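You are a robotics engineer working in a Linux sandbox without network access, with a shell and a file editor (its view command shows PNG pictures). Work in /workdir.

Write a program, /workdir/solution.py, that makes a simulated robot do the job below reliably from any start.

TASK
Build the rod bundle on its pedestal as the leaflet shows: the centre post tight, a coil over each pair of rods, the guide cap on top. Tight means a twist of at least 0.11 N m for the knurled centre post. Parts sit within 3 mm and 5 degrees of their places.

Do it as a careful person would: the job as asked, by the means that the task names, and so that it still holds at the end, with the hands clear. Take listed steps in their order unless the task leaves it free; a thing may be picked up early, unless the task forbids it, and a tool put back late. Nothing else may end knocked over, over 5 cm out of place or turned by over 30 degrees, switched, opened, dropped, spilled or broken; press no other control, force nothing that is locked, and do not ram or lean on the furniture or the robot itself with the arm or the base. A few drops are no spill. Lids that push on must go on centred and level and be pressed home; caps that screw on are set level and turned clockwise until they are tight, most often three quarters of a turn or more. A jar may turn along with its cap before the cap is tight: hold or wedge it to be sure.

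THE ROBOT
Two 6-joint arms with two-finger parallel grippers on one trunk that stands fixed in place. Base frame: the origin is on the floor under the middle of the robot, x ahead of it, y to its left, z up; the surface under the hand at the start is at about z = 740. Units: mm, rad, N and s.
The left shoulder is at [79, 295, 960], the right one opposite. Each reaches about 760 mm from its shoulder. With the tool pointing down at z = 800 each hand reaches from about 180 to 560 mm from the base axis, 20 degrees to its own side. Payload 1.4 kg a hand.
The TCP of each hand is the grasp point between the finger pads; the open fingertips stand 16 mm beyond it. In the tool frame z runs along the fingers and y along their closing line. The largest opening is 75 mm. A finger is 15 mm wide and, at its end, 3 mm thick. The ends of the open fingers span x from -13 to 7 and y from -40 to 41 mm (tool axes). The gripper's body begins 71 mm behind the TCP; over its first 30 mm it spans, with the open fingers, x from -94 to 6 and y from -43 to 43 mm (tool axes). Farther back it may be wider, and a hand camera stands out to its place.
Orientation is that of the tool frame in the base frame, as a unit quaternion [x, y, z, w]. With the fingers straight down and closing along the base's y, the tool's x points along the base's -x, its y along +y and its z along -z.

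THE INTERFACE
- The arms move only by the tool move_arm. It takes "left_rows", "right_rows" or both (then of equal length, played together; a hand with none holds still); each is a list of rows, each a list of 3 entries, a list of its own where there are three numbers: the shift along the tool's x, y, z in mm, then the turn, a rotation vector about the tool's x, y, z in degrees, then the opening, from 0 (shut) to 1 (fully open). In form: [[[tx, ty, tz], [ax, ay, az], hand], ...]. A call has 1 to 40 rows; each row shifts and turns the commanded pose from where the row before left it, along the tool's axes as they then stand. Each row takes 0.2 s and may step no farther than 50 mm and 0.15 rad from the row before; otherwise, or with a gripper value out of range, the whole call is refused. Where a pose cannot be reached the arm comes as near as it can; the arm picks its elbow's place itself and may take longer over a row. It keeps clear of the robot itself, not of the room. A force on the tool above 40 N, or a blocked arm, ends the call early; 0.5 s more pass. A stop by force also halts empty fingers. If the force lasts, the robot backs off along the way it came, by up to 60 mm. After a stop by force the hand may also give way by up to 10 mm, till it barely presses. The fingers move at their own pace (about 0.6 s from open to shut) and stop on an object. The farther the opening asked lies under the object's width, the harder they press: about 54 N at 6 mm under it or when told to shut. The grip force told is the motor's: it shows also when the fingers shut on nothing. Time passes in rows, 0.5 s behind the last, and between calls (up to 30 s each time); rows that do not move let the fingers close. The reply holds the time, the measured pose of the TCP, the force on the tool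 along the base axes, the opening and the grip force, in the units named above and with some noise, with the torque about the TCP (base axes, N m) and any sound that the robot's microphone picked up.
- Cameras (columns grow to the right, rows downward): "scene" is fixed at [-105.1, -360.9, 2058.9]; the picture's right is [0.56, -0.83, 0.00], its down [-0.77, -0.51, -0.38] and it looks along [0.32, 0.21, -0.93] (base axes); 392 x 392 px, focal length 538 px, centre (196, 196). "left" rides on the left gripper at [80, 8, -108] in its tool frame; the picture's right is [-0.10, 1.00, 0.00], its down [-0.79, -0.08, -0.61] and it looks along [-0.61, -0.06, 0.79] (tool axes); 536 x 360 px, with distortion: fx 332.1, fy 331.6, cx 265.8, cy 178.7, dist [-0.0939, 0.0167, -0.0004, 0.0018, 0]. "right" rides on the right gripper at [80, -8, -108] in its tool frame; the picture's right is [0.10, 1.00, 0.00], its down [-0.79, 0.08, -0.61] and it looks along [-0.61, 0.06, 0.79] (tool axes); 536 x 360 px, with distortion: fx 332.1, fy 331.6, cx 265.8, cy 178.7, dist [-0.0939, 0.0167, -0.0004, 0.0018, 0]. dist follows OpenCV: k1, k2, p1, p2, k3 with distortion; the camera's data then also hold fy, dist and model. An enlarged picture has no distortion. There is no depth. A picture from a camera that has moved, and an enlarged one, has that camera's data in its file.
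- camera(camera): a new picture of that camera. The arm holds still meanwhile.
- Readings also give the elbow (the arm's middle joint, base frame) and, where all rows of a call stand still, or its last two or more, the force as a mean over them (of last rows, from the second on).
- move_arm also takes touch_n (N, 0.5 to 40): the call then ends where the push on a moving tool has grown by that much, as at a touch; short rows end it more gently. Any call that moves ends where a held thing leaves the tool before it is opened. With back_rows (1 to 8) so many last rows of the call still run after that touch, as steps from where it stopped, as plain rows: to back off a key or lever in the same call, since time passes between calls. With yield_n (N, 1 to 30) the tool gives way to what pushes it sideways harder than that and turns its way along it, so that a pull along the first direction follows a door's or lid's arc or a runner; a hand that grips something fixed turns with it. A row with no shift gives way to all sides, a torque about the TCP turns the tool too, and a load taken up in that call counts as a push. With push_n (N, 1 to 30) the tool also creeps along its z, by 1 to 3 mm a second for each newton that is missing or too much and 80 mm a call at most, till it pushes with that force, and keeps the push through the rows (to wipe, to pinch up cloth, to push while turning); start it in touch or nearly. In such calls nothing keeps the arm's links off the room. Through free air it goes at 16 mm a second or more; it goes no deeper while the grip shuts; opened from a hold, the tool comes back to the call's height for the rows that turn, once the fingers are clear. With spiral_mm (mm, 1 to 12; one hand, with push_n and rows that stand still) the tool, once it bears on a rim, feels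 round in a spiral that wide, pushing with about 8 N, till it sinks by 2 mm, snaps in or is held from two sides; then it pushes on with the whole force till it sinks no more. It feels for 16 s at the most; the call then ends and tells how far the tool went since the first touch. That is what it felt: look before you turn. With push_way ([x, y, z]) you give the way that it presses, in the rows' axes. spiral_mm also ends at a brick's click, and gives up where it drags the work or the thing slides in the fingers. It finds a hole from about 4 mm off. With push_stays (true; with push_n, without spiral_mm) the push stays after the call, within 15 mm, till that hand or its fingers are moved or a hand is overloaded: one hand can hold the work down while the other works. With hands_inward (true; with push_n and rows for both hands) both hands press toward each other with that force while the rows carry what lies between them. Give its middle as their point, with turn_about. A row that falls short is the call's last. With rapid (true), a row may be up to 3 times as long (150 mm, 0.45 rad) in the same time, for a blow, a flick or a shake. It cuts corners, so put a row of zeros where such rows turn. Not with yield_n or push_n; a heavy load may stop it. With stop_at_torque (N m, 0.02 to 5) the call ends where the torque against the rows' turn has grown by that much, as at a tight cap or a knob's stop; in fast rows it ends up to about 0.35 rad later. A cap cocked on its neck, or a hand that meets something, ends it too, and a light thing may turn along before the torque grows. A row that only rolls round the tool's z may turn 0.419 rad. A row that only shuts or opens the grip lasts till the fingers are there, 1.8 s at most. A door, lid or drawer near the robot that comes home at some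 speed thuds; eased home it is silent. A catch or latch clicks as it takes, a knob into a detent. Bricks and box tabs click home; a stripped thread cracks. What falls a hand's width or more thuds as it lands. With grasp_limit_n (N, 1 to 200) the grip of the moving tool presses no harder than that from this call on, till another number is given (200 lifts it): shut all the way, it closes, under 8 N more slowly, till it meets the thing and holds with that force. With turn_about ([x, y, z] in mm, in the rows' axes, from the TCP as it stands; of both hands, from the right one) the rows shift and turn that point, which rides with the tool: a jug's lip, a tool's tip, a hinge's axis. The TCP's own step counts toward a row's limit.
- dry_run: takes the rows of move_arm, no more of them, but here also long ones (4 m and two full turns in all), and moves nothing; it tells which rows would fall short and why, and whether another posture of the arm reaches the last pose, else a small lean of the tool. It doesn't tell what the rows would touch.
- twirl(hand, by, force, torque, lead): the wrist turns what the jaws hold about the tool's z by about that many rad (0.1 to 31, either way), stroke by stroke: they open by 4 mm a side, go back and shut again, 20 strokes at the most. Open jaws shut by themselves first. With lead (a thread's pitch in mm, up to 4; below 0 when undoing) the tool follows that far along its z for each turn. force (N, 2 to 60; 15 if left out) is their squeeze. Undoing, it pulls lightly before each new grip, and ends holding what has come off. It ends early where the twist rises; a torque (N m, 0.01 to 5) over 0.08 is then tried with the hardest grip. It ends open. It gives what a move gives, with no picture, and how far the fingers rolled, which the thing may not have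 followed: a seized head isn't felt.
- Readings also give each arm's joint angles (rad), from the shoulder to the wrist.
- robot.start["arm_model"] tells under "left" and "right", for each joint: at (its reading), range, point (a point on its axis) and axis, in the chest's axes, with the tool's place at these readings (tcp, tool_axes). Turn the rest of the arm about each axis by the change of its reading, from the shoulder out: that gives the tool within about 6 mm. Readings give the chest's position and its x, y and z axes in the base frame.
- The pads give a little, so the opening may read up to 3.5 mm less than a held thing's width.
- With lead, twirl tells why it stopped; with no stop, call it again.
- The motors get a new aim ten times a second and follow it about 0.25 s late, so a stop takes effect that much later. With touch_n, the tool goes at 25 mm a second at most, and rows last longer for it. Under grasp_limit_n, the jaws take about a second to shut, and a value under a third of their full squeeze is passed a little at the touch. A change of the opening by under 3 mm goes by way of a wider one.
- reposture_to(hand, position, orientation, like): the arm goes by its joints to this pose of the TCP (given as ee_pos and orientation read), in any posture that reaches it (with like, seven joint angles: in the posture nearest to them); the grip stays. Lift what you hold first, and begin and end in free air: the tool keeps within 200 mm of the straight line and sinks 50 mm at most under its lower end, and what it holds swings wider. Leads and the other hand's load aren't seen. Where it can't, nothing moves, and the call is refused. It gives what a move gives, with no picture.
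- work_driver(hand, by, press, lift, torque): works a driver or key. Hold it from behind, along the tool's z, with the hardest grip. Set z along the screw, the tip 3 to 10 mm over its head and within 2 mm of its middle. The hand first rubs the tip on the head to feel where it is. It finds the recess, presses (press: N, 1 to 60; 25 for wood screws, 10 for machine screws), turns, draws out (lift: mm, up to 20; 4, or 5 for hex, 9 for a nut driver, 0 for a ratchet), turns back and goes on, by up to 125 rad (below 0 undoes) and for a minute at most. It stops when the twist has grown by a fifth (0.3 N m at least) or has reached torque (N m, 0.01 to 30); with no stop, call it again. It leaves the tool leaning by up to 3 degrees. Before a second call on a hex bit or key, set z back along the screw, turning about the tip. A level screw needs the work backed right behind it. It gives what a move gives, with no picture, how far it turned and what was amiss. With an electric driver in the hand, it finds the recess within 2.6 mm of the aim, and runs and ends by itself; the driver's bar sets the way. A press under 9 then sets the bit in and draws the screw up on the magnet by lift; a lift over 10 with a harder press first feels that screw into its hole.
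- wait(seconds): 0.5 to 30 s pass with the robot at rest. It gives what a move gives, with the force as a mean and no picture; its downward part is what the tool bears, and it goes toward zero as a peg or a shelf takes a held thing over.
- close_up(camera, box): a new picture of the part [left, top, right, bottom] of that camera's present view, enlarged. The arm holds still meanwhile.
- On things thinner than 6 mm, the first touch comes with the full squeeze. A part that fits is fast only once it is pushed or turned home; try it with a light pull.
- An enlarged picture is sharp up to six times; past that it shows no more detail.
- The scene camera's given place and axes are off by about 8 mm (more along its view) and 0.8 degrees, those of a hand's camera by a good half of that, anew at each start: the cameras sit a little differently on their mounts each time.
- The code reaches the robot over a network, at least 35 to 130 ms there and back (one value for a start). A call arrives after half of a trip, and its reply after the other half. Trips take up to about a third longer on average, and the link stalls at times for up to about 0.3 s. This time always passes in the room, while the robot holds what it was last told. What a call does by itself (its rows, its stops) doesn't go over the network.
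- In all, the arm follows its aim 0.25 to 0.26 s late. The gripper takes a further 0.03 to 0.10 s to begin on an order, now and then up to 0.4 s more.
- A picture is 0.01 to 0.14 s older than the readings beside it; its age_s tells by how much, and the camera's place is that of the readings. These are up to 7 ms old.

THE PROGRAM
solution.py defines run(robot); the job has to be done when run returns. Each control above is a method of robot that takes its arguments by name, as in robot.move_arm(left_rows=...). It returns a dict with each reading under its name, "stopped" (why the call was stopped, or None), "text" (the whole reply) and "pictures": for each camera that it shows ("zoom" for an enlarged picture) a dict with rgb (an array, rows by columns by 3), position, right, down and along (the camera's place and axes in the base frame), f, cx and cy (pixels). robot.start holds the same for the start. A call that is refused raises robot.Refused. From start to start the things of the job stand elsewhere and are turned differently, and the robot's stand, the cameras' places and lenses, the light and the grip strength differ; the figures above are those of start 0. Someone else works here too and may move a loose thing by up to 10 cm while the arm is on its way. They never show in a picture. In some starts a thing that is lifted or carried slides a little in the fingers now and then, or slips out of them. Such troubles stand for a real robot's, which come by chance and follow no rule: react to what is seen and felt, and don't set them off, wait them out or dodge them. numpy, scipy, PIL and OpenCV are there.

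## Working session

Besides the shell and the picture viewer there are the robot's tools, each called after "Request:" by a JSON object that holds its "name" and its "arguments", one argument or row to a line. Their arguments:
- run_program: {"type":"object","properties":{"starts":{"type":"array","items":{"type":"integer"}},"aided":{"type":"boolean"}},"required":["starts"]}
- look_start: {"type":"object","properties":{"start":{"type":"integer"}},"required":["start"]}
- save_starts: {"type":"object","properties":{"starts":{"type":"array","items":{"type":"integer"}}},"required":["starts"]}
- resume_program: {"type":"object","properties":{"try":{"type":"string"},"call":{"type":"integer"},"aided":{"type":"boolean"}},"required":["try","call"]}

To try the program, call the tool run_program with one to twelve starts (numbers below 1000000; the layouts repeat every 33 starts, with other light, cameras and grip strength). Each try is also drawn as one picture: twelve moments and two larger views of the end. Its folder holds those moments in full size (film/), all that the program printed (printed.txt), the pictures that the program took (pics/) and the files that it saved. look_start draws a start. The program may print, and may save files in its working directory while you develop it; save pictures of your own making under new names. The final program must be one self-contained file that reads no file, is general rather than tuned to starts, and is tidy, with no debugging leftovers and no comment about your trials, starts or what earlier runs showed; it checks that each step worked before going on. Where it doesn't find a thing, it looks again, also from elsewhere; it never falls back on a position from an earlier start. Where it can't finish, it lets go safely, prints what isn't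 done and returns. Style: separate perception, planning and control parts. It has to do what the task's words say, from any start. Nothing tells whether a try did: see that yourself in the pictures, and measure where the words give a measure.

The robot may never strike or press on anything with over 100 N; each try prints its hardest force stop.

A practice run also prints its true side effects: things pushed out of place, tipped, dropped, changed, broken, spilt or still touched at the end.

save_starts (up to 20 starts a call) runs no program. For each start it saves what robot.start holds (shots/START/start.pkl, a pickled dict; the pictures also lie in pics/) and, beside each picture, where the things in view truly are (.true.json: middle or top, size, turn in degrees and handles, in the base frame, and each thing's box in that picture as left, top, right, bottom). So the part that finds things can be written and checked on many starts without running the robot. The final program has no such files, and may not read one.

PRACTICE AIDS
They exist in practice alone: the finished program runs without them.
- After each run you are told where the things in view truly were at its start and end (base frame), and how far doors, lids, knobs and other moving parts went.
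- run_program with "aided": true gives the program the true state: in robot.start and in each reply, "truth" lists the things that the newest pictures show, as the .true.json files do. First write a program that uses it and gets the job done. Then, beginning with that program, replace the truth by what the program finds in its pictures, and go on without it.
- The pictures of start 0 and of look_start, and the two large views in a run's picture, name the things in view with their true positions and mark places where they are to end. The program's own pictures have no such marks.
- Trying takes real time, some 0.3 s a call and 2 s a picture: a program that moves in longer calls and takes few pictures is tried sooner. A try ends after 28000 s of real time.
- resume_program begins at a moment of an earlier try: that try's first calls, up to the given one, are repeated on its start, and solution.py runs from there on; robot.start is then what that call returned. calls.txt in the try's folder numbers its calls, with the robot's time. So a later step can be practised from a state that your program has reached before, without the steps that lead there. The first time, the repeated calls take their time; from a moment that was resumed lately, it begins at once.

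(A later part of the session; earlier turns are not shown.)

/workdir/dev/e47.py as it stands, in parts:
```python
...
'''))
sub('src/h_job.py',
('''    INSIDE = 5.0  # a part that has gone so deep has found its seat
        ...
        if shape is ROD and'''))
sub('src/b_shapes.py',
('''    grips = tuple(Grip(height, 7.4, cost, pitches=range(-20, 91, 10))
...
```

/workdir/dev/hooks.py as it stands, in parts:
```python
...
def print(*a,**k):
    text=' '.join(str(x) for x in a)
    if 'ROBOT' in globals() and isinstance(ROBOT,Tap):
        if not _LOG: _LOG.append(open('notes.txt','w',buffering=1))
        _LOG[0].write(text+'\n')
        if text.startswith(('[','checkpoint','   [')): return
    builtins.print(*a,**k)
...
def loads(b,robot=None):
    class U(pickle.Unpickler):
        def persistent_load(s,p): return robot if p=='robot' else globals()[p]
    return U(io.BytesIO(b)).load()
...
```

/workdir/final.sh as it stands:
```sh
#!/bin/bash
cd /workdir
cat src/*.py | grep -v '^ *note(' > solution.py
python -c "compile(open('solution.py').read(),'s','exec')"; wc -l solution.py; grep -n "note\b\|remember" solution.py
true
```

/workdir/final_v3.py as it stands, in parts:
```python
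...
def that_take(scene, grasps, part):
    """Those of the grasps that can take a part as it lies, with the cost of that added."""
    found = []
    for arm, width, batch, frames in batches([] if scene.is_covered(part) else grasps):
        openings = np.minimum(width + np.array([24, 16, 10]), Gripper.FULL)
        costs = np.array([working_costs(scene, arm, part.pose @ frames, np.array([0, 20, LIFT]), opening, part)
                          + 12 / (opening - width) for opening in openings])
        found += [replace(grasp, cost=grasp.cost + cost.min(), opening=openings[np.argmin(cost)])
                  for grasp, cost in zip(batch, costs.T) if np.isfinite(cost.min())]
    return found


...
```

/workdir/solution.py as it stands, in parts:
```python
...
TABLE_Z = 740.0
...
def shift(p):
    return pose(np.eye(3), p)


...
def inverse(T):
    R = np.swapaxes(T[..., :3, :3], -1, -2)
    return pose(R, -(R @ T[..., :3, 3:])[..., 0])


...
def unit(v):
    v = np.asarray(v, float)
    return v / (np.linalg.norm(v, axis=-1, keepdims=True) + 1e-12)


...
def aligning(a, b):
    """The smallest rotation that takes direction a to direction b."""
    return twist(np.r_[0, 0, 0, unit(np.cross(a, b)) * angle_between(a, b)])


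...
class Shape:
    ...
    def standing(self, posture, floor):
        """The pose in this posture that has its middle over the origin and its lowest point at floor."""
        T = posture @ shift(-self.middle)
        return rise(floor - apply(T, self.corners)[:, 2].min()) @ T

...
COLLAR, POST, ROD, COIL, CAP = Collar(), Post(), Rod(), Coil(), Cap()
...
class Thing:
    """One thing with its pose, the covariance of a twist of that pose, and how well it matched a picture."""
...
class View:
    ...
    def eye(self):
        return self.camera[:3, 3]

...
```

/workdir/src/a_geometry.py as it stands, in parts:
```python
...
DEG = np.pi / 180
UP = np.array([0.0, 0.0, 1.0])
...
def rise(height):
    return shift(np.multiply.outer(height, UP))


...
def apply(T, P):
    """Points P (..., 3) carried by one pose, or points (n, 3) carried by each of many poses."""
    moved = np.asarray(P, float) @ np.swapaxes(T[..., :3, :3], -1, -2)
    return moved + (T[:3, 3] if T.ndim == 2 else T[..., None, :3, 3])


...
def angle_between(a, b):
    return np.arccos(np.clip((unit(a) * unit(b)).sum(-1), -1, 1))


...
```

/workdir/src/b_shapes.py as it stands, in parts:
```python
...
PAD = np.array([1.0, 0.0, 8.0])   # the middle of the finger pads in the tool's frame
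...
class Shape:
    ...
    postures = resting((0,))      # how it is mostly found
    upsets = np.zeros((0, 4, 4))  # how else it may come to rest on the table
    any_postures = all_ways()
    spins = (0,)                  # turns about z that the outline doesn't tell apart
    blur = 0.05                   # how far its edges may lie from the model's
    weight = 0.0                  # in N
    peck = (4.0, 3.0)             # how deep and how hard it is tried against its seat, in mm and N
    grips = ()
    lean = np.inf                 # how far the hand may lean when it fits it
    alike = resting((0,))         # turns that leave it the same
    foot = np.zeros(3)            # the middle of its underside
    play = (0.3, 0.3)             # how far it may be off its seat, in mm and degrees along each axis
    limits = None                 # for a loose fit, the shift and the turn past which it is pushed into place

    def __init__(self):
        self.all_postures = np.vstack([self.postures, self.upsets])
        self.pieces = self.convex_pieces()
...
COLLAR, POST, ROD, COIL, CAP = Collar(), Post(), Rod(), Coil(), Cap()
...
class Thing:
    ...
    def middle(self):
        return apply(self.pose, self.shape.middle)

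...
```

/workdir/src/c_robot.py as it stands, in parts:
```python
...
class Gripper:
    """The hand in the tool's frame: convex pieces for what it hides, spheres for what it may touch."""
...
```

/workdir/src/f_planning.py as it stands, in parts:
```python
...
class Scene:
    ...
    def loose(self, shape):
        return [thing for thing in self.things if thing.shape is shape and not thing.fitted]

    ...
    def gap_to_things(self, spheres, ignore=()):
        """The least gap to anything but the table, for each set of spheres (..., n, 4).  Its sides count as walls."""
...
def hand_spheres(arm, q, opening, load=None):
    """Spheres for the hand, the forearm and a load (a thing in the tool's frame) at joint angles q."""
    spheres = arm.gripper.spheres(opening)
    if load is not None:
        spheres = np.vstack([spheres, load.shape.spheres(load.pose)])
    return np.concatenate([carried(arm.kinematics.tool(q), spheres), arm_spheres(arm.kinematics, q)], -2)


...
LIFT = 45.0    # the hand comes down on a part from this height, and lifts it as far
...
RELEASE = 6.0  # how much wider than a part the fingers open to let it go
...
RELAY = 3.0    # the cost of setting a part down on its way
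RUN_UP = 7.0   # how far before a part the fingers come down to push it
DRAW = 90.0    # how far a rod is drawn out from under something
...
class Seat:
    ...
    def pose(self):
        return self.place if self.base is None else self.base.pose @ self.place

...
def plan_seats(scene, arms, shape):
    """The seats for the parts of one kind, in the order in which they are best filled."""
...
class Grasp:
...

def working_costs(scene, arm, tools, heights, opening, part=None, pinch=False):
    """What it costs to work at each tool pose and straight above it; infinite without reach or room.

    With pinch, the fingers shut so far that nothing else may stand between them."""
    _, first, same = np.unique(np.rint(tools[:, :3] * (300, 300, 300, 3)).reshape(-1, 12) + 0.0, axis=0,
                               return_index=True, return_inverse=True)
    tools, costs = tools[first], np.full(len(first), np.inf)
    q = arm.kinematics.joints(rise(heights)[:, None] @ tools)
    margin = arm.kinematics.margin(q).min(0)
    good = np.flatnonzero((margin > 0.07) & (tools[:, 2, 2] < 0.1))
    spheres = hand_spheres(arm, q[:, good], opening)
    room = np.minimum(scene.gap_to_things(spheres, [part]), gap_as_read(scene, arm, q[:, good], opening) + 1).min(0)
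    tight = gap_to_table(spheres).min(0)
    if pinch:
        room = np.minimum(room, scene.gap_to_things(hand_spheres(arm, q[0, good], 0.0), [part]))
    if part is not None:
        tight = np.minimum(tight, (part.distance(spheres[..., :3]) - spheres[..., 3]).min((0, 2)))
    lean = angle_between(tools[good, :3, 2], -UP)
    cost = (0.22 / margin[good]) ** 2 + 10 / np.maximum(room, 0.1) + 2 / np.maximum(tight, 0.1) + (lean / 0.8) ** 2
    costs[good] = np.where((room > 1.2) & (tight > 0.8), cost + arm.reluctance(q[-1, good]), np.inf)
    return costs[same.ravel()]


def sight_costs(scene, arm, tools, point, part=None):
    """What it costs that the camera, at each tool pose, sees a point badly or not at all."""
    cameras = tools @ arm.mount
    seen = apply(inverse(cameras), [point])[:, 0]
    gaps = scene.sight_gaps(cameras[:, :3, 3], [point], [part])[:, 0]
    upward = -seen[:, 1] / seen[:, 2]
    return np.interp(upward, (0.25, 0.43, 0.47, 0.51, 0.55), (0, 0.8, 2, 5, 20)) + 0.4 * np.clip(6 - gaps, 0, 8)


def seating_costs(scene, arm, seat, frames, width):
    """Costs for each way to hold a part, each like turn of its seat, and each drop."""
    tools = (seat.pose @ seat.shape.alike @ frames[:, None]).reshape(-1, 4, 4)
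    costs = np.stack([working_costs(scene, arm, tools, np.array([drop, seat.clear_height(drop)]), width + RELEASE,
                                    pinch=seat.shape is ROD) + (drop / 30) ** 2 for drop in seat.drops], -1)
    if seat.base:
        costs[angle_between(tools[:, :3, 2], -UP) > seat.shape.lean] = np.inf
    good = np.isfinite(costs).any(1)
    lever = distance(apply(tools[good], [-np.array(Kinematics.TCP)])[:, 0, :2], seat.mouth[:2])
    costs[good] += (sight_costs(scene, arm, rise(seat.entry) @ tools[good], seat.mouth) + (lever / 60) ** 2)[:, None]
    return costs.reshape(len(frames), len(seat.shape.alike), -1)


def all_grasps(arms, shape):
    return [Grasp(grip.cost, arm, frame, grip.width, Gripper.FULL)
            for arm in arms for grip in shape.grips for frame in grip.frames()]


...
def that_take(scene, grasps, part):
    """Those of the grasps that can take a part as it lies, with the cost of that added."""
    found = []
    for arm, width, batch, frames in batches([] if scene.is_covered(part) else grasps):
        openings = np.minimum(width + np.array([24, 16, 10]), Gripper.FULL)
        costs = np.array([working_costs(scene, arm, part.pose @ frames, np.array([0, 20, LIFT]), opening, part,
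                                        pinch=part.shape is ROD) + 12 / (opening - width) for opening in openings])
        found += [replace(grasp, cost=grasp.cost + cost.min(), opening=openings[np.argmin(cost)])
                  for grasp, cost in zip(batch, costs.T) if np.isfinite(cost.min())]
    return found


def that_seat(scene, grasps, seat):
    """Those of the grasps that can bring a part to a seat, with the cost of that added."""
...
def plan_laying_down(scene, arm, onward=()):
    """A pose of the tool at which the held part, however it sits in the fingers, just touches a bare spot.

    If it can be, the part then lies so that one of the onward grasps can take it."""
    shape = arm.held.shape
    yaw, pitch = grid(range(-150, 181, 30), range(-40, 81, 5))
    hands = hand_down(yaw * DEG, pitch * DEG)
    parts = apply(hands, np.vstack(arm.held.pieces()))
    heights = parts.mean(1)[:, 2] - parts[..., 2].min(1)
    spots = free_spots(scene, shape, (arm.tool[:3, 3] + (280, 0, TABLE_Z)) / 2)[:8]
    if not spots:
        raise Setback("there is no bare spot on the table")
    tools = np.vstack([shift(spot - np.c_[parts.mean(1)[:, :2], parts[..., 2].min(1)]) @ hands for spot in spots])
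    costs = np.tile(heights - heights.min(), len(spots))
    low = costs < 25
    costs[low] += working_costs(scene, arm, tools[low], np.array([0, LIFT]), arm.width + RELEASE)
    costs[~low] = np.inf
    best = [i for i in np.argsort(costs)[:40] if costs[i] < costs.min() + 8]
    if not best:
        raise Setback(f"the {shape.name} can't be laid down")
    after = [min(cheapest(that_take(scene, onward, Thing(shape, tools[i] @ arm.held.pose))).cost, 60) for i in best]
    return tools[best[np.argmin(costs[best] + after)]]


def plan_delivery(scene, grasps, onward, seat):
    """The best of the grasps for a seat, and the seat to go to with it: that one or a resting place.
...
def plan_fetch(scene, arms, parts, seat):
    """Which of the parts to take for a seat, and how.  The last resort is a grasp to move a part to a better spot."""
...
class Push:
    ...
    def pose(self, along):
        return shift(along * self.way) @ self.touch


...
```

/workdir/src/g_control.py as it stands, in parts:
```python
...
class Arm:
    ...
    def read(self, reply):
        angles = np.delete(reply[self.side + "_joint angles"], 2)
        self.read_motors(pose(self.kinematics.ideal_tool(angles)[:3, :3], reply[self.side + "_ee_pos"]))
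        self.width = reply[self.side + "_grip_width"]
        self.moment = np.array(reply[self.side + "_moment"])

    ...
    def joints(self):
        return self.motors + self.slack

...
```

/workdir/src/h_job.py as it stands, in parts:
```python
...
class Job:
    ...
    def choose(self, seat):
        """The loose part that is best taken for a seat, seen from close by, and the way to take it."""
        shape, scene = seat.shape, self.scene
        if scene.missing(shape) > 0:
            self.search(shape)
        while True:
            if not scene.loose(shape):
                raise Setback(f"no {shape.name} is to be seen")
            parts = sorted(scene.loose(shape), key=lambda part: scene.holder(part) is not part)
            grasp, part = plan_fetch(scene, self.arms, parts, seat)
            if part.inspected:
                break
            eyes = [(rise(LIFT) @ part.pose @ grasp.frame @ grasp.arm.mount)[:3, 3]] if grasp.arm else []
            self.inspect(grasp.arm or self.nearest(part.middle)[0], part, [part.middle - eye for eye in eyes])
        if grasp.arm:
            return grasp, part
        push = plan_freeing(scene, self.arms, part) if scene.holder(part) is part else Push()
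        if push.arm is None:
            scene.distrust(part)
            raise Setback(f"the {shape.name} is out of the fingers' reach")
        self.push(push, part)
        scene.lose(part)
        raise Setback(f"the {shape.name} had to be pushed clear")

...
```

```bash
cd /workdir && cat > dev/q60.py <<'E'
import glob,os,cv2,numpy as np,json,sys
R=sys.argv[1]; lo,hi=map(int,sys.argv[2].split('-')); n=int(sys.argv[4]) if len(sys.argv)>4 else 8
calls=[l.split() for l in open(R+'/calls.txt')]
cl=[c for c in calls if c[3]=='close_up']
P=sorted(glob.glob(R+'/pics/*_zoom.json'),key=lambda f:int(os.path.basename(f).split('_')[0]))
ims=[]; w=1680//n; h=w*2//3
for c,f in zip(cl,P):
    if lo<=int(c[0])<=hi:
        im=cv2.resize(cv2.imread(f[:-4]+'png'),(w,h),interpolation=cv2.INTER_AREA); cv2.putText(im,f'{c[0]} {c[1][:-2]}s',(2,12),0,0.4,(0,255,255),1); ims.append(im)
ims+= [ims[0]*0]*(-len(ims)%n)
cv2.imwrite(sys.argv[3],np.vstack([np.hstack(ims[i:i+n]) for i in range(0,len(ims),n)])); print(len(ims))
E
python dev/q60.py runs/054_start277 165-520 v/a.png 10; python dev/q60.py runs/054_start281 80-200 v/b.png 8; sed -n 100,170p src/g_control.py; sed -n 100,124p src/f_planning.py; sed -n 165,176p src/f_planning.py; cat dev/q59.py
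```

```text
120
24
        return view.without([apply(tool, piece) for piece in self.gripper.pieces(self.width)])

    # ---- moves
    def anchor(self):
        """Takes up what the arm is off its aim, so that the next move is reckoned from where it is."""
        self.wanted = self.joints

    def send(self, rows, may_stop=False, **options):
        for first in range(0, len(rows), 40):
            try:
                reply = self.robot.move_arm(**{self.side + "_rows": rows[first:first + 40]}, **options)
            except self.robot.Refused as refusal:
                raise Setback(f"a move was refused: {refusal}")
            self.read(reply)
            leant_before, self.leaning = self.leaning, "leant on" in reply["text"]
            if reply["stopped"] or "short by" in reply["text"] or (self.leaning and not leant_before):
                self.wanted, self.lead = self.joints, np.zeros(6)
                if may_stop:
                    return reply
                if "robot's body" in reply["text"]:
                    raise Cramped("the hand came too near the robot's body")
                raise Stopped(reply["stopped"] or ("the forearm met something" if self.leaning else "out of reach"))
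        return reply

    def sag(self, q):
        """How far the soft joints give under the weight in the hand."""
        if not self.bearing:
            return np.zeros(6)
        heights = apply(self.kinematics.ideal_tool(q + 1e-4 * np.eye(7, 6)), [self.held.middle])[:, 0, 2]
        return self.bearing * (heights[:6] - heights[6]) / 1e-4 / self.STIFFNESS

    def rows(self, path, rest=0, pace=1):
        """Rows for a path of joint angles.  Each joint is led by what friction, backlash and load hold it back."""
        commands = [self.wanted + self.lead + self.brace]
        for q in path:
            most = self.FRICTION + self.BACKLASH
            self.lead = np.clip(self.lead + 2 * (q - self.wanted), -most, most)
            self.wanted, self.brace = q, self.sag(q)
            command = q + self.lead + self.brace
            for step in joint_line(self.kinematics, commands[-1], command, 48 * pace, 0.145 * pace):
                commands.extend(elbow_line(commands[-1], step))
        tools = self.kinematics.ideal_tool(np.array(commands + commands[-1:] * rest))
        return [[move[:3].tolist(), (move[3:] / DEG).tolist(), float(np.clip(self.opening / Gripper.FULL, 0, 1))]
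                for move in untwist(inverse(tools[:-1]) @ tools[1:])]

    def follow(self, path, rest=0, **options):
        return self.send(self.rows(path, rest, 3 if options.get("rapid") else 1), **options)

    def travel(self, scene, goal, opening=None):
        """Goes to joint angles by a free route.  The fingers may take another opening once they have room."""
        self.goal = goal
        self.anchor()
        height = height_to_clear(scene, self, self.width if opening is None else opening)
        if height:
            self.straight(rise(height) @ self.tool)
            self.anchor()
        self.opening = self.opening if opening is None else opening
        path = [self.wanted]
        for leg in plan_route(scene, self, goal):
            for q in leg[::-1][::2][::-1]:
                path.extend(joint_line(self.kinematics, path[-1], q, 44 if self.held is None else 36, 0.14))
            path.append(path[-1])
        try:
            self.follow(paced(scene, self, path))
            note("arrived", len(path) - 1, len(paced(scene, self, path)), self.tool[:3, 3] - self.kinematics.tool(goal)[:3, 3])
        except Stopped:
            reached = int(np.argmin(distance(path, self.joints)))
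            self.follow(path[max(reached - 4, 0):max(reached, 1)][::-1], may_stop=True)
            raise

    def straight(self, goal, step=10.0, **options):
        inside = np.all((P[..., :2] > self.bounds[0] + (5, 50)) & (P[..., :2] < self.bounds[1] - 20), -1)
        return inside & (distance(abs(P[..., :2]), self.MOUNT[0]) < 720)

    def body_distance(self, P):
        """Distance to the room that the robot keeps free around itself."""
        (x, y), radius, top = self.MOUNT
        feet = joined_distance(np.hypot(P[:, 0] - x, abs(P[:, 1]) - y) - radius, P[:, 2] - top)
        return np.minimum(box_distance(P, *self.SHELF) - 8, feet) - self.berth

    def gap_to_things(self, spheres, ignore=()):
        """The least gap to anything but the table, for each set of spheres (..., n, 4).  Its sides count as walls."""
        centres, radii = spheres.reshape(-1, 4)[:, :3], spheres[..., 3].ravel()
        low, high = np.array(centres.T - radii, order="C"), np.array(centres.T + radii, order="C")
        gaps = np.minimum(np.minimum(self.bounds[1, 1] - high[1], low[1] - self.bounds[0, 1]), self.FAR)
        solids = [(apply(thing.pose, thing.shape.corners), thing.distance)
                  for thing in self.things if thing not in ignore]
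        for corners, gap in solids + [(box_corners(self.SHELF[0], self.SHELF[1] + (8, 8, 150)), self.body_distance)]:
            near = np.flatnonzero(low[2] < corners[:, 2].max() + self.FAR)
            for axis in (1, 0):
                near = near[(low[axis, near] < corners[:, axis].max() + self.FAR)
                            & (high[axis, near] > corners[:, axis].min() - self.FAR)]
            if len(near):
                gaps[near] = np.minimum(gaps[near], gap(centres[near]) - radii[near])
        return gaps.reshape(spheres.shape[:-1]).min(-1)

    return np.concatenate([carried(arm.kinematics.tool(q), spheres), arm_spheres(arm.kinematics, q)], -2)


def gap_as_read(scene, arm, q, opening):
    """The gap between a hand and the robot's body as the robot itself judges it, by its readings."""
    spheres = carried(arm.kinematics.ideal_tool(q), arm.gripper.spheres(opening))
    gaps, near = np.full(spheres.shape[:-1], scene.FAR), spheres[..., 0] < scene.SHELF[1][0] + 2 * scene.FAR
    gaps[near] = scene.body_distance(spheres[near][:, :3]) - spheres[near][:, 3]
    return gaps.min(-1)


def hand_clearance(scene, arm, q, opening=0.0):
exec(open('/workdir/dev/lib.py').read())
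def d(g):
    if g.arm is None: return 'none'
    z=g.frame[:3,2]; return f'{g.arm.side} cost {g.cost:.1f} pitch {np.arctan2(np.hypot(z[0],z[1]),-z[2])/DEG*(1 if g.frame[2,0]<=0 else -1):.0f} h {apply(g.frame,PAD)[2]:.0f}'
for f in sys.argv[1:]:
    n,job=loads(open(f,'rb').read()); sc=job.scene; sc.berth=0
    for a in job.arms: a.gripper=Gripper(a.given_mount[:3,3]); a.shunned=[]
    seat=plan_seats(sc,job.arms,POST)[0]; part=sc.loose(POST)[0]
    for k in range(4):
        t=time.time(); g,p=plan_fetch(sc,job.arms,[part],seat); print(f,'post',p.middle.round(0),round(p.tilt/DEG),d(g),round(time.time()-t),'s')
        if g.arm is None: break
        arm=g.arm; sc.things.remove(part); arm.held=Thing(POST,inverse(g.frame),np.eye(6)); arm.width=21.; arm.motors=arm.kinematics.joints(rise(LIFT)@part.pose@g.frame)
        onward=that_seat(sc,all_grasps(job.arms,POST),seat)
        way,goal=plan_delivery(sc,[Grasp(0.,arm,g.frame,21.,21.)],onward,seat)
        if way.arm is None:
            T=plan_laying_down(sc,arm,onward)@arm.held.pose; print('  laid at tilt',angle_between(T[:3,2],UP)/DEG,'hand z',(T@g.frame)[:3,2])
            ax=unit(T[:3,2]*(1,1,0)); P=POST.standing(aligning(UP,unit(ax-UP*0.05)),TABLE_Z); part=Thing(POST,shift(apply(T,POST.middle)*(1,1,0))@P)
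        elif goal is seat: print('  seated',d(way)); break
        else: print('  relayed',goal.pose[:3,3]); part=Thing(POST,goal.pose)
        arm.held=None; sc.things.append(part)
```

View /workdir/v/a.png

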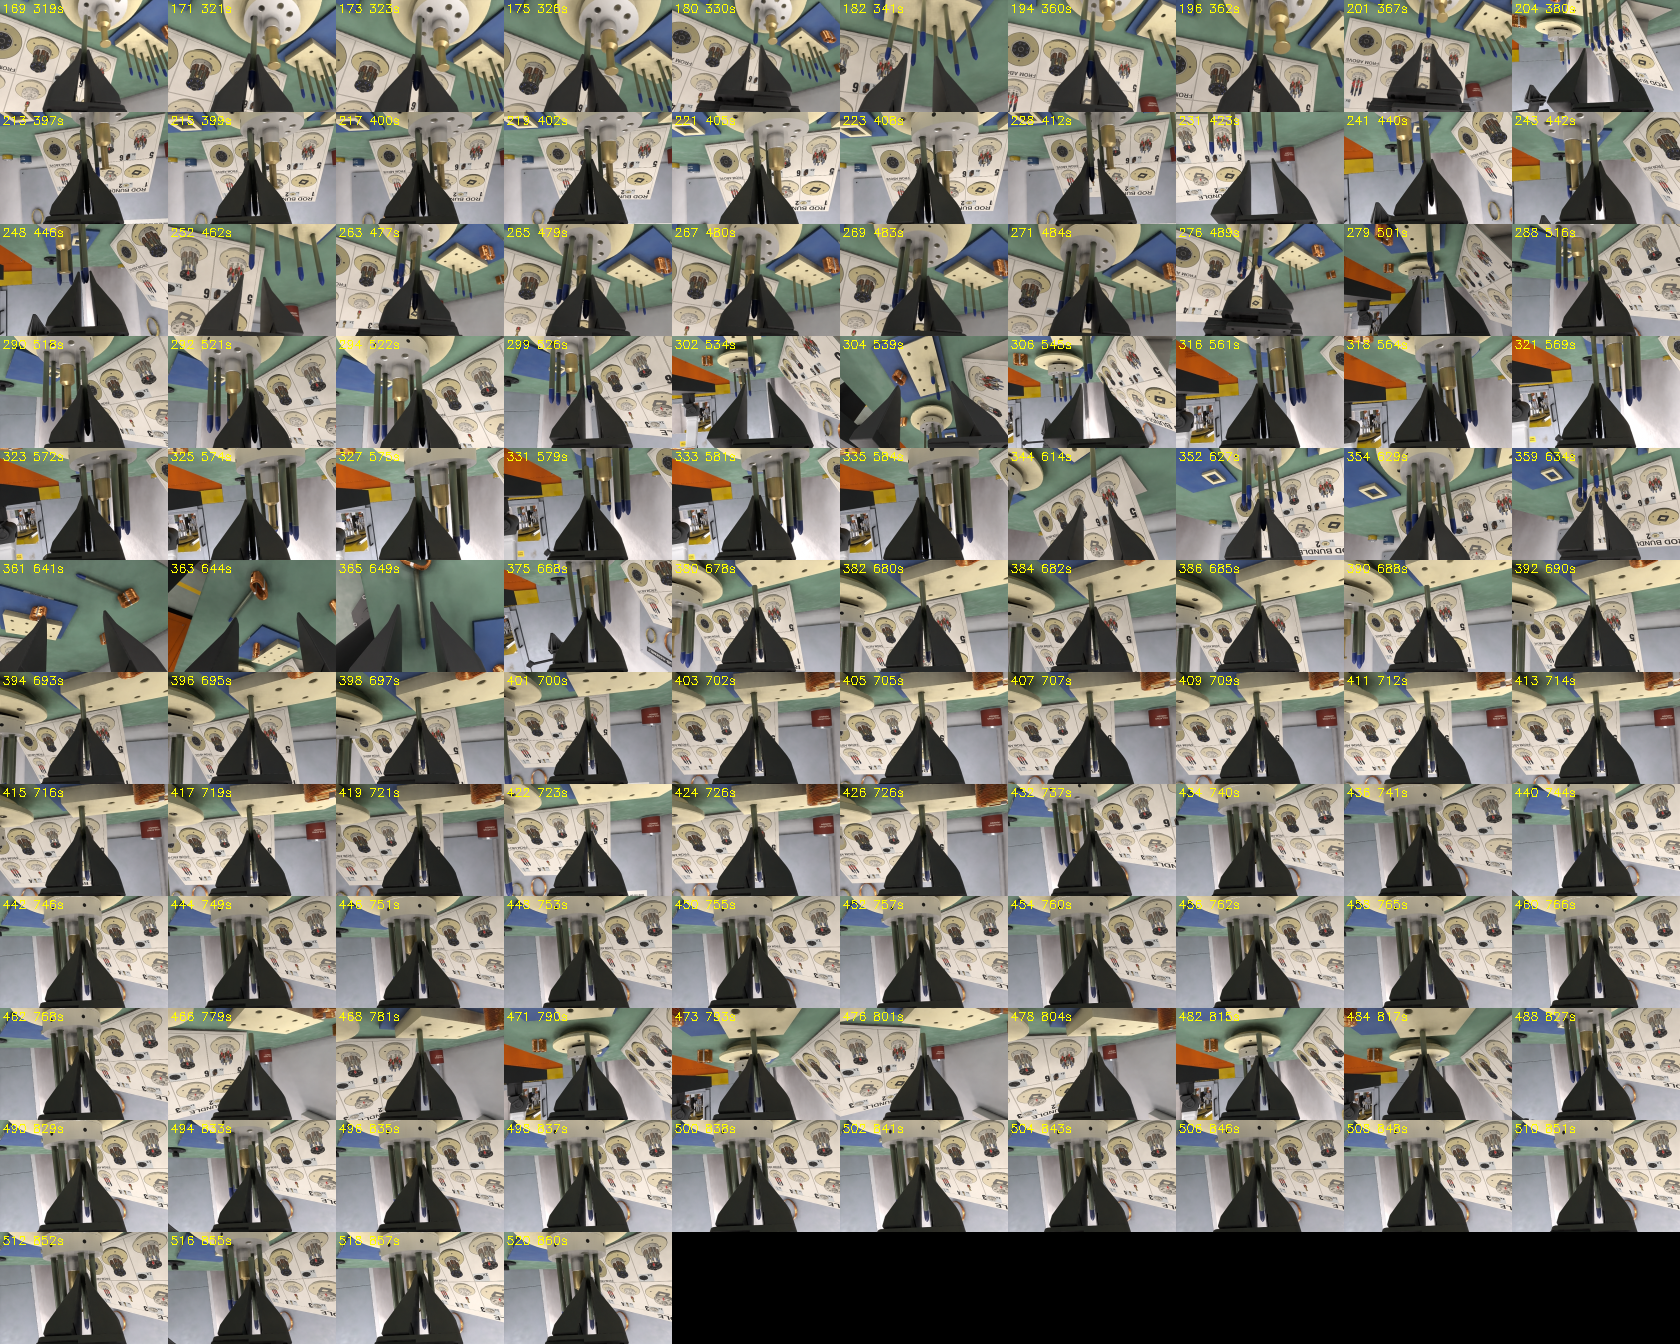

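View /workdir/v/b.png

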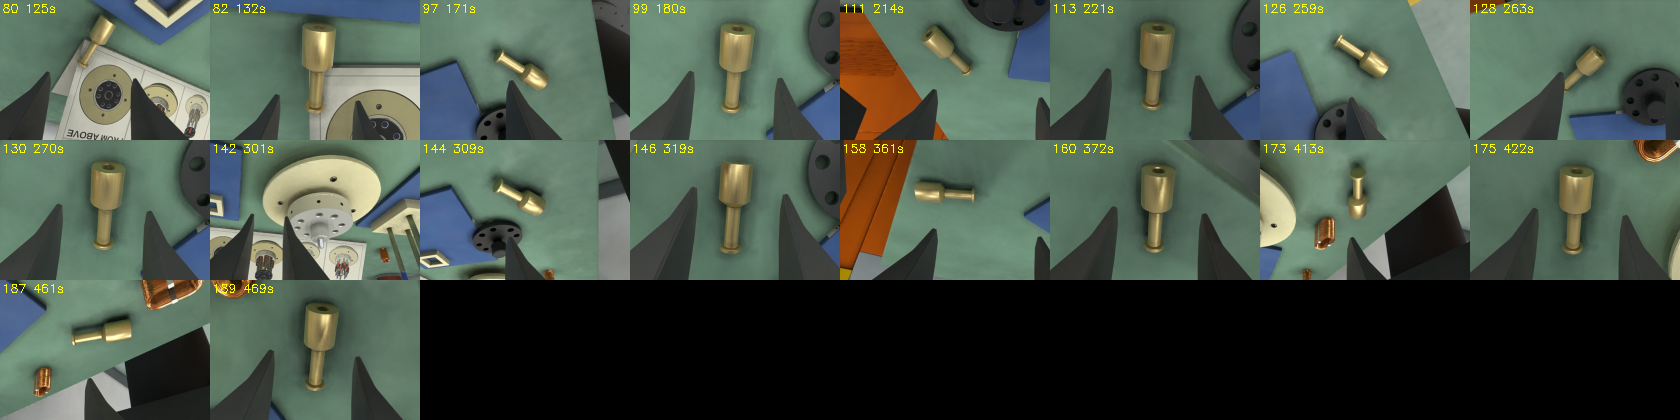

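```bash
cd /workdir && for b in 047 051 053 054; do echo "== $b"; grep -H -i "rod" runs/${b}_*/printed.txt | grep -v "is built" | sed 's#runs/##; s#/printed.txt:Setback##' | sort | uniq -c | cut -c1-110; done; cat dev/q58.py; ls runs/*/job_*.pkl | grep -E "start(13|17|4|46|50|37|112|116|103|149|202|1|3|100|102|135|168)/" | tail -40; sed -n 64,72p src/g_control.py; sed -n 66,82p src/f_planning.py
```

```text
== 047
== 051
      1 051_start165/printed.txt:Stopped: the collar isn't seen where it was.  Not done: fitting the post, fit
      1 051_start171: the rod isn't seen where it was
      5 051_start177: the rod can't be brought to its place
== 053
      1 053_start230: the rod isn't seen where it was
      1 053_start236: the rod can't be fitted as it is held
== 054
      1 054_start265: the rod doesn't go in
      1 054_start265: the rod isn't seen where it was
      1 054_start267: the rod doesn't go in
      1 054_start277/printed.txt:Stopped: the collar isn't seen where it was.  Not done: fitting the rods, fit
      4 054_start277: the rod can't be fitted as it is held
      4 054_start277: the rod doesn't go in
      1 054_start277: the rod isn't seen where it was
      1 054_start280: the rod can't be fitted as it is held
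      1 054_start281/printed.txt:Stopped: the post had to be pushed clear.  Not done: fitting the post, fittin
import sys,glob,pickle,re,time
SRC,out=sys.argv[1:3]
exec(open('/workdir/dev/lib.py').read().replace('/workdir/src/','/workdir/'+SRC+'/'))
res={}; seen=set(); t0=time.time()
for R in ['runs/052_start177','runs/052_start165']+sorted(glob.glob('runs/04[0-3]_start*'),reverse=True):
    fs=sorted(glob.glob(R+'/job_*.pkl'),key=lambda f:int(re.findall(r'job_(\d+)',f)[0]))
    if len(fs)<12 or time.time()-t0>200: continue
    n,job=loads(open(fs[2],'rb').read()); key=tuple(np.round((job.pedestal.pose[:2,3]-(380,-60))/50))
    if key in seen: continue
    seen.add(key)
    for f in fs[2:10]:
        n,job=loads(open(f,'rb').read()); sc=job.scene; sc.berth=0
        for a in job.arms: a.gripper=Gripper(a.given_mount[:3,3]); a.shunned=[]
        if ROD not in job.seats: job.seats[ROD]=plan_seats(sc,job.arms,ROD)
        seats=[s for s in job.seats[ROD] if s.part is None]
        if not seats or not sc.loose(ROD): continue
        t=time.time(); g,p=plan_fetch(sc,job.arms,sc.loose(ROD),seats[0]); z=g.frame[:3,2]
        print(f[5:],key,round(g.cost,1),g.arm.side,round(apply(g.frame,PAD)[2]),round(np.arctan2(np.hypot(z[0],z[1]),-z[2])/DEG),f'{time.time()-t:.0f}s',flush=True)
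runs/041_start103/job_329.pkl
runs/041_start103/job_350.pkl
runs/041_start103/job_371.pkl
runs/041_start103/job_409.pkl
runs/041_start103/job_461.pkl
runs/041_start103/job_512.pkl
runs/041_start103/job_536.pkl
runs/041_start103/job_91.pkl
runs/043_start100/job_161.pkl
runs/043_start100/job_184.pkl
runs/043_start100/job_202.pkl
runs/043_start100/job_226.pkl
runs/043_start100/job_244.pkl
runs/043_start100/job_262.pkl
runs/043_start100/job_283.pkl
runs/043_start100/job_302.pkl
runs/043_start100/job_326.pkl
runs/043_start100/job_348.pkl
runs/043_start100/job_372.pkl
runs/043_start100/job_392.pkl
runs/043_start100/job_425.pkl
runs/043_start100/job_472.pkl
runs/043_start100/job_53.pkl
runs/043_start100/job_80.pkl
runs/043_start112/job_145.pkl
runs/043_start112/job_170.pkl
runs/043_start112/job_192.pkl
runs/043_start112/job_211.pkl
runs/043_start112/job_231.pkl
runs/043_start112/job_249.pkl
runs/043_start112/job_267.pkl
runs/043_start112/job_286.pkl
runs/043_start112/job_327.pkl
runs/043_start112/job_353.pkl
runs/043_start112/job_387.pkl
runs/043_start112/job_424.pkl
runs/043_start112/job_446.pkl
runs/043_start112/job_486.pkl
runs/043_start112/job_53.pkl
runs/043_start112/job_74.pkl
    @property
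    def holds(self):
        """Whether the fingers still have what they took."""
        return self.held is not None and self.width > 0.6 * self.gripped

    def reluctance(self, q):
        """The cost of going back to where things went wrong."""
        return sum(6 * np.exp(-(distance(q, old) / 0.35) ** 2) for old in self.shunned)

        """A close look has shown that a thing isn't there."""
        self.gone.append(thing)
        self.lose(thing)

    def distrust(self, thing):
        """A thing wasn't seen as expected.  It is to be inspected anew; the second time, it is forgotten."""
        for other in [thing, *self.rods_in(self.holder(thing))]:
            other.inspected = False
        if self.letdowns(thing):
            self.lose(thing)
        self.gone.append(replace(thing))

    def letdowns(self, thing):
        """How often a closer look has found no such thing at this place."""
        return sum(old.shape is thing.shape and distance(old.middle, thing.middle) < 20 for old in self.gone)

    def is_covered(self, part):
```

```bash
cd /workdir && cp -r src src_old16 && python - <<'E'
def sub(p,old,new):
    s=open(p).read(); assert s.count(old)==1,(p,old); open(p,'w').write(s.replace(old,new))
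p='src/f_planning.py'
sub(p,'''    With pinch, the fingers shut so far that nothing else may stand between them."""''','''    With pinch, the fingers shut so far that nothing else should stand between them."""''')
sub(p,'''    if pinch:
        room = np.minimum(room, scene.gap_to_things(hand_spheres(arm, q[0, good], 0.0), [part]))
''','')
sub(p,'''    costs[good] = np.where((room > 1.2)''','''    if pinch:
        cost += PINCH * np.clip(1 - scene.gap_to_things(hand_spheres(arm, q[0, good], 0.0), [part]) / 1.5, 0, 1)
    costs[good] = np.where((room > 1.2)''')
sub(p,'''RUN_UP = 7.0 ''','''PINCH = 2.0    # the cost of shutting the fingers with another thing between them
RUN_UP = 7.0 ''')
sub(p,'''        costs[angle_between(tools[:, :3, 2], -UP) > seat.shape.lean] = np.inf''','''        costs[angle_between(tools[:, :3, 2], -UP) > seat.shape.lean] += 8''')
sub('src/b_shapes.py','''# how far the hand may lean when it fits it''','''# how far the hand should lean at most when it fits it''')
sub('src/h_job.py','''            if part.inspected:
                break
''','''            if grasp.arm is None and scene.berth > 0:
                scene.berth = max(scene.berth - 2, 0.0)
                continue
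            if part.inspected:
                break
''')
E
cat > dev/q61.py <<'E'
import sys,glob,pickle,re,time
exec(open('/workdir/dev/lib.py').read())
for R in sys.argv[1:]:
    fs=sorted(glob.glob(R+'/job_*.pkl'),key=lambda f:int(re.findall(r'job_(\d+)',f)[0]))
    for f in fs[4:10]:
        n,job=loads(open(f,'rb').read()); sc=job.scene; sc.berth=0
        for a in job.arms: a.gripper=Gripper(a.given_mount[:3,3]); a.shunned=[]
        if ROD not in job.seats: job.seats[ROD]=plan_seats(sc,job.arms,ROD)
        seats=[s for s in job.seats[ROD] if s.part is None]
        if not seats or not sc.loose(ROD): continue
        out=[]
        for PINCH in (0.,2.,100.):
            g,p=plan_fetch(sc,job.arms,sc.loose(ROD),seats[0]); z=g.frame[:3,2]
            out.append(f'{g.cost:5.1f} {g.arm.side[0]} h{apply(g.frame,PAD)[2]:.0f} p{np.arctan2(np.hypot(z[0],z[1]),-z[2])/DEG:.0f}')
        print(f[5:],*out,sep=' | ',flush=True)
E
(OMP_NUM_THREADS=1 timeout 100 python dev/q61.py runs/043_start112 runs/043_start100 > v/p1.txt 2>&1 &) ; OMP_NUM_THREADS=1 timeout 100 python dev/q61.py runs/052_start177 > v/p2.txt 2>&1; ls runs/*start17/job_* runs/*start116/job_* runs/*start149/job_* 2>/dev/null | awk -F_ '$NF+0<110' | tail -5; sleep 5; cat v/p1.txt v/p2.txt
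```

```text
043_start112/job_192.pkl |   8.6 r h64 p30 |  10.6 r h64 p30 |  10.6 r h52 p50
043_start112/job_211.pkl |   8.7 l h64 p40 |   9.7 l h64 p40 |  10.3 l h52 p50
043_start112/job_231.pkl |   6.7 l h76 p30 |   8.3 l h76 p30 |   8.3 l h64 p40
043_start112/job_249.pkl |   6.6 l h76 p30 |   6.9 l h76 p30 |   8.1 l h64 p40
043_start112/job_267.pkl |   7.8 l h76 p30 |   9.5 l h88 p30 |   9.5 l h88 p30
043_start112/job_286.pkl |  13.1 l h76 p10 |  16.3 l h52 p60 |  16.3 l h52 p60
052_start177/job_206.pkl |   9.9 l h76 p20 |  11.8 l h52 p50 |  11.8 l h52 p50
052_start177/job_259.pkl |   8.9 l h76 p20 |  10.4 r h64 p50 |  10.4 r h64 p50
052_start177/job_278.pkl |   6.7 l h100 p10 |   6.7 l h100 p10 |   6.7 l h100 p10
052_start177/job_297.pkl |   6.6 l h88 p20 |   6.7 l h100 p10 |   6.7 l h100 p10
052_start177/job_318.pkl |   7.6 l h100 p10 |   7.6 l h100 p10 |   7.6 l h100 p10
052_start177/job_343.pkl |   7.0 l h100 p10 |   7.0 l h100 p10 |   7.0 l h100 p10
```

```bash
cd /workdir && python - <<'E'
def sub(p,old,new):
    s=open(p).read(); assert s.count(old)==1,(p,old); open(p,'w').write(s.replace(old,new))
p='src/f_planning.py'
sub(p,'''part=None, pinch=False):
    """What it costs to work at each tool pose and straight above it; infinite without reach or room.

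    With pinch, the fingers shut so far that nothing else should stand between them."""''','''part=None):
    """What it costs to work at each tool pose and straight above it; infinite without reach or room."""''')
sub(p,'''    if pinch:
        cost += PINCH * np.clip(1 - scene.gap_to_things(hand_spheres(arm, q[0, good], 0.0), [part]) / 1.5, 0, 1)
''','')
sub(p,'''PINCH = 2.0    # the cost of shutting the fingers with another thing between them
''','')
sub(p,'''width + RELEASE,
                                    pinch=seat.shape is ROD) + (drop''','''width + RELEASE)
                      + (drop''')
sub(p,'''opening, part,
                                        pinch=part.shape is ROD) + 12''','''opening, part)
                          + 12''')
E
./final.sh; awk 'length>120' solution.py | wc -l; grep -c -i "pinch=" solution.py; diff final_v3.py solution.py; cp solution.py final_v5.py
cat > dev/q62.py <<'E'
exec(open('/workdir/dev/lib.py').read())
n,job=loads(open('runs/043_start112/job_74.pkl','rb').read()); sc=job.scene; sc.berth=0
for a in job.arms: a.gripper=Gripper(a.given_mount[:3,3]); a.shunned=[]
seat=plan_seats(sc,job.arms,POST)[0]; part=sc.loose(POST)[0]
ax=np.array([np.cos(1.0),np.sin(1.0),0]); part.pose=shift((330,-230,0))@POST.standing(aligning(UP,unit(ax-UP*0.05)),TABLE_Z)
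g,p=plan_fetch(sc,job.arms,[part],seat); print(g.cost,g.arm.side,g.frame[:3,2])
arm=g.arm; sc.things.remove(part); arm.held=Thing(POST,inverse(g.frame),np.eye(6)); arm.width=21.
onward=that_seat(sc,all_grasps(job.arms,POST),seat)
way,goal=plan_delivery(sc,[Grasp(0.,arm,g.frame,21.,21.)],onward,seat); print(way.cost,goal is seat)
E
timeout 40 python dev/q62.py
```

```text
2910 solution.py
0
0
229a230
>     lean = np.inf                 # how far the hand should lean at most when it fits it
394a396
>     lean = 55 * DEG  # past that, the camera is too low to tell how far off the stud is
412,413c414,415
<     # A rod on the table is taken with the very corners of the fingertips.
<     grips += tuple(Grip(height, 7.4, 2, (0 if pitch > 0 else 180,), (pitch,),
---
>     # A rod on the table is taken with the very corners of the fingertips, and so that the camera sees its foot.
>     grips += tuple(Grip(height, 7.4, 2 + (pitch < 0) * max(height - 64, 0) / 4, (0 if pitch > 0 else 180,), (pitch,),
1757a1760,1761
>     if seat.base:
>         costs[angle_between(tools[:, :3, 2], -UP) > seat.shape.lean] += 8
2520a2525,2527
>             if grasp.arm is None and scene.berth > 0:
>                 scene.berth = max(scene.berth - 2, 0.0)
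>                 continue
2712a2720,2722
>         for arm in self.arms:
>             if arm.held and arm.held.shape is not seat.shape:
>                 self.lay_down(arm)
2803a2814,2815
>         """Fits and tightens the post.  The collar sits loosely, so it is checked before and after."""
>         socket = self.seats[COLLAR][0]
2805c2817,2818
<             seat.place = rise(COLLAR.HUB + POST.THREAD)
---
>             self.fit(socket)
>             seat.base, seat.place = socket.part, rise(COLLAR.HUB + POST.THREAD)
2809,2810c2822,2823
<         self.seats[COLLAR][0].doubt()
<         self.review(self.seats[COLLAR], arm)
---
>         socket.doubt()
>         self.review([socket], arm)
102.77917996751778 right [0.5  0.87 0.  ]
inf True
```

```bash
cd /workdir && cat > dev/q62.py <<'E'
exec(open('/workdir/dev/lib.py').read())
def d(g):
    if g.arm is None: return 'none'
    z=g.frame[:3,2]; return f'{g.arm.side} cost {g.cost:.1f} pitch {np.arctan2(np.hypot(z[0],z[1]),-z[2])/DEG*(1 if g.frame[2,0]<=0 else -1):.0f} h {apply(g.frame,PAD)[2]:.0f}'
h=float(sys.argv[1])
n,job=loads(open('runs/043_start112/job_74.pkl','rb').read()); sc=job.scene; sc.berth=0
for a in job.arms: a.gripper=Gripper(a.given_mount[:3,3]); a.shunned=[]
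seat=plan_seats(sc,job.arms,POST)[0]; part=sc.loose(POST)[0]
ax=np.array([np.cos(h),np.sin(h),0]); part.pose=shift((330,-230,0))@POST.standing(aligning(UP,unit(ax-UP*0.05)),TABLE_Z)
for k in range(3):
    g,p=plan_fetch(sc,job.arms,[part],seat); print(h,'post',p.middle.round(0),round(p.tilt/DEG),d(g),flush=True)
    if g.arm is None: break
    arm=g.arm; sc.things.remove(part); arm.held=Thing(POST,inverse(g.frame),np.eye(6)); arm.width=21.; arm.motors=arm.kinematics.joints(rise(LIFT)@part.pose@g.frame)
    onward=that_seat(sc,all_grasps(job.arms,POST),seat)
    way,goal=plan_delivery(sc,[Grasp(0.,arm,g.frame,21.,21.)],onward,seat)
    if way.arm is None:
        T=plan_laying_down(sc,arm,onward)@arm.held.pose; print('  laid',flush=True)
        ax=unit(T[:3,2]*(1,1,0)); P=POST.standing(aligning(UP,unit(ax-UP*0.05)),TABLE_Z); part=Thing(POST,shift(apply(T,POST.middle)*(1,1,0))@P)
    elif goal is seat: print('  seated',d(way)); break
    else: print('  relayed',goal.pose[:3,3]); part=Thing(POST,goal.pose)
    arm.held=None; sc.things.append(part)
E
(OMP_NUM_THREADS=1 timeout 60 python dev/q62.py 0 > v/p1.txt 2>&1 &); OMP_NUM_THREADS=1 timeout 60 python dev/q62.py 1; cat v/p1.txt
```

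```text
1.0 post [ 330. -230.  751.] 93 right cost 102.8 pitch 90 h 14
  laid
1.0 post [ 307. -265.  751.] 93 right cost 20.3 pitch 70 h 17
  seated right cost 17.7 pitch 70 h 17
0.0 post [ 330. -230.  751.] 93 right cost 23.4 pitch 70 h 15
  seated right cost 18.0 pitch 70 h 15
```

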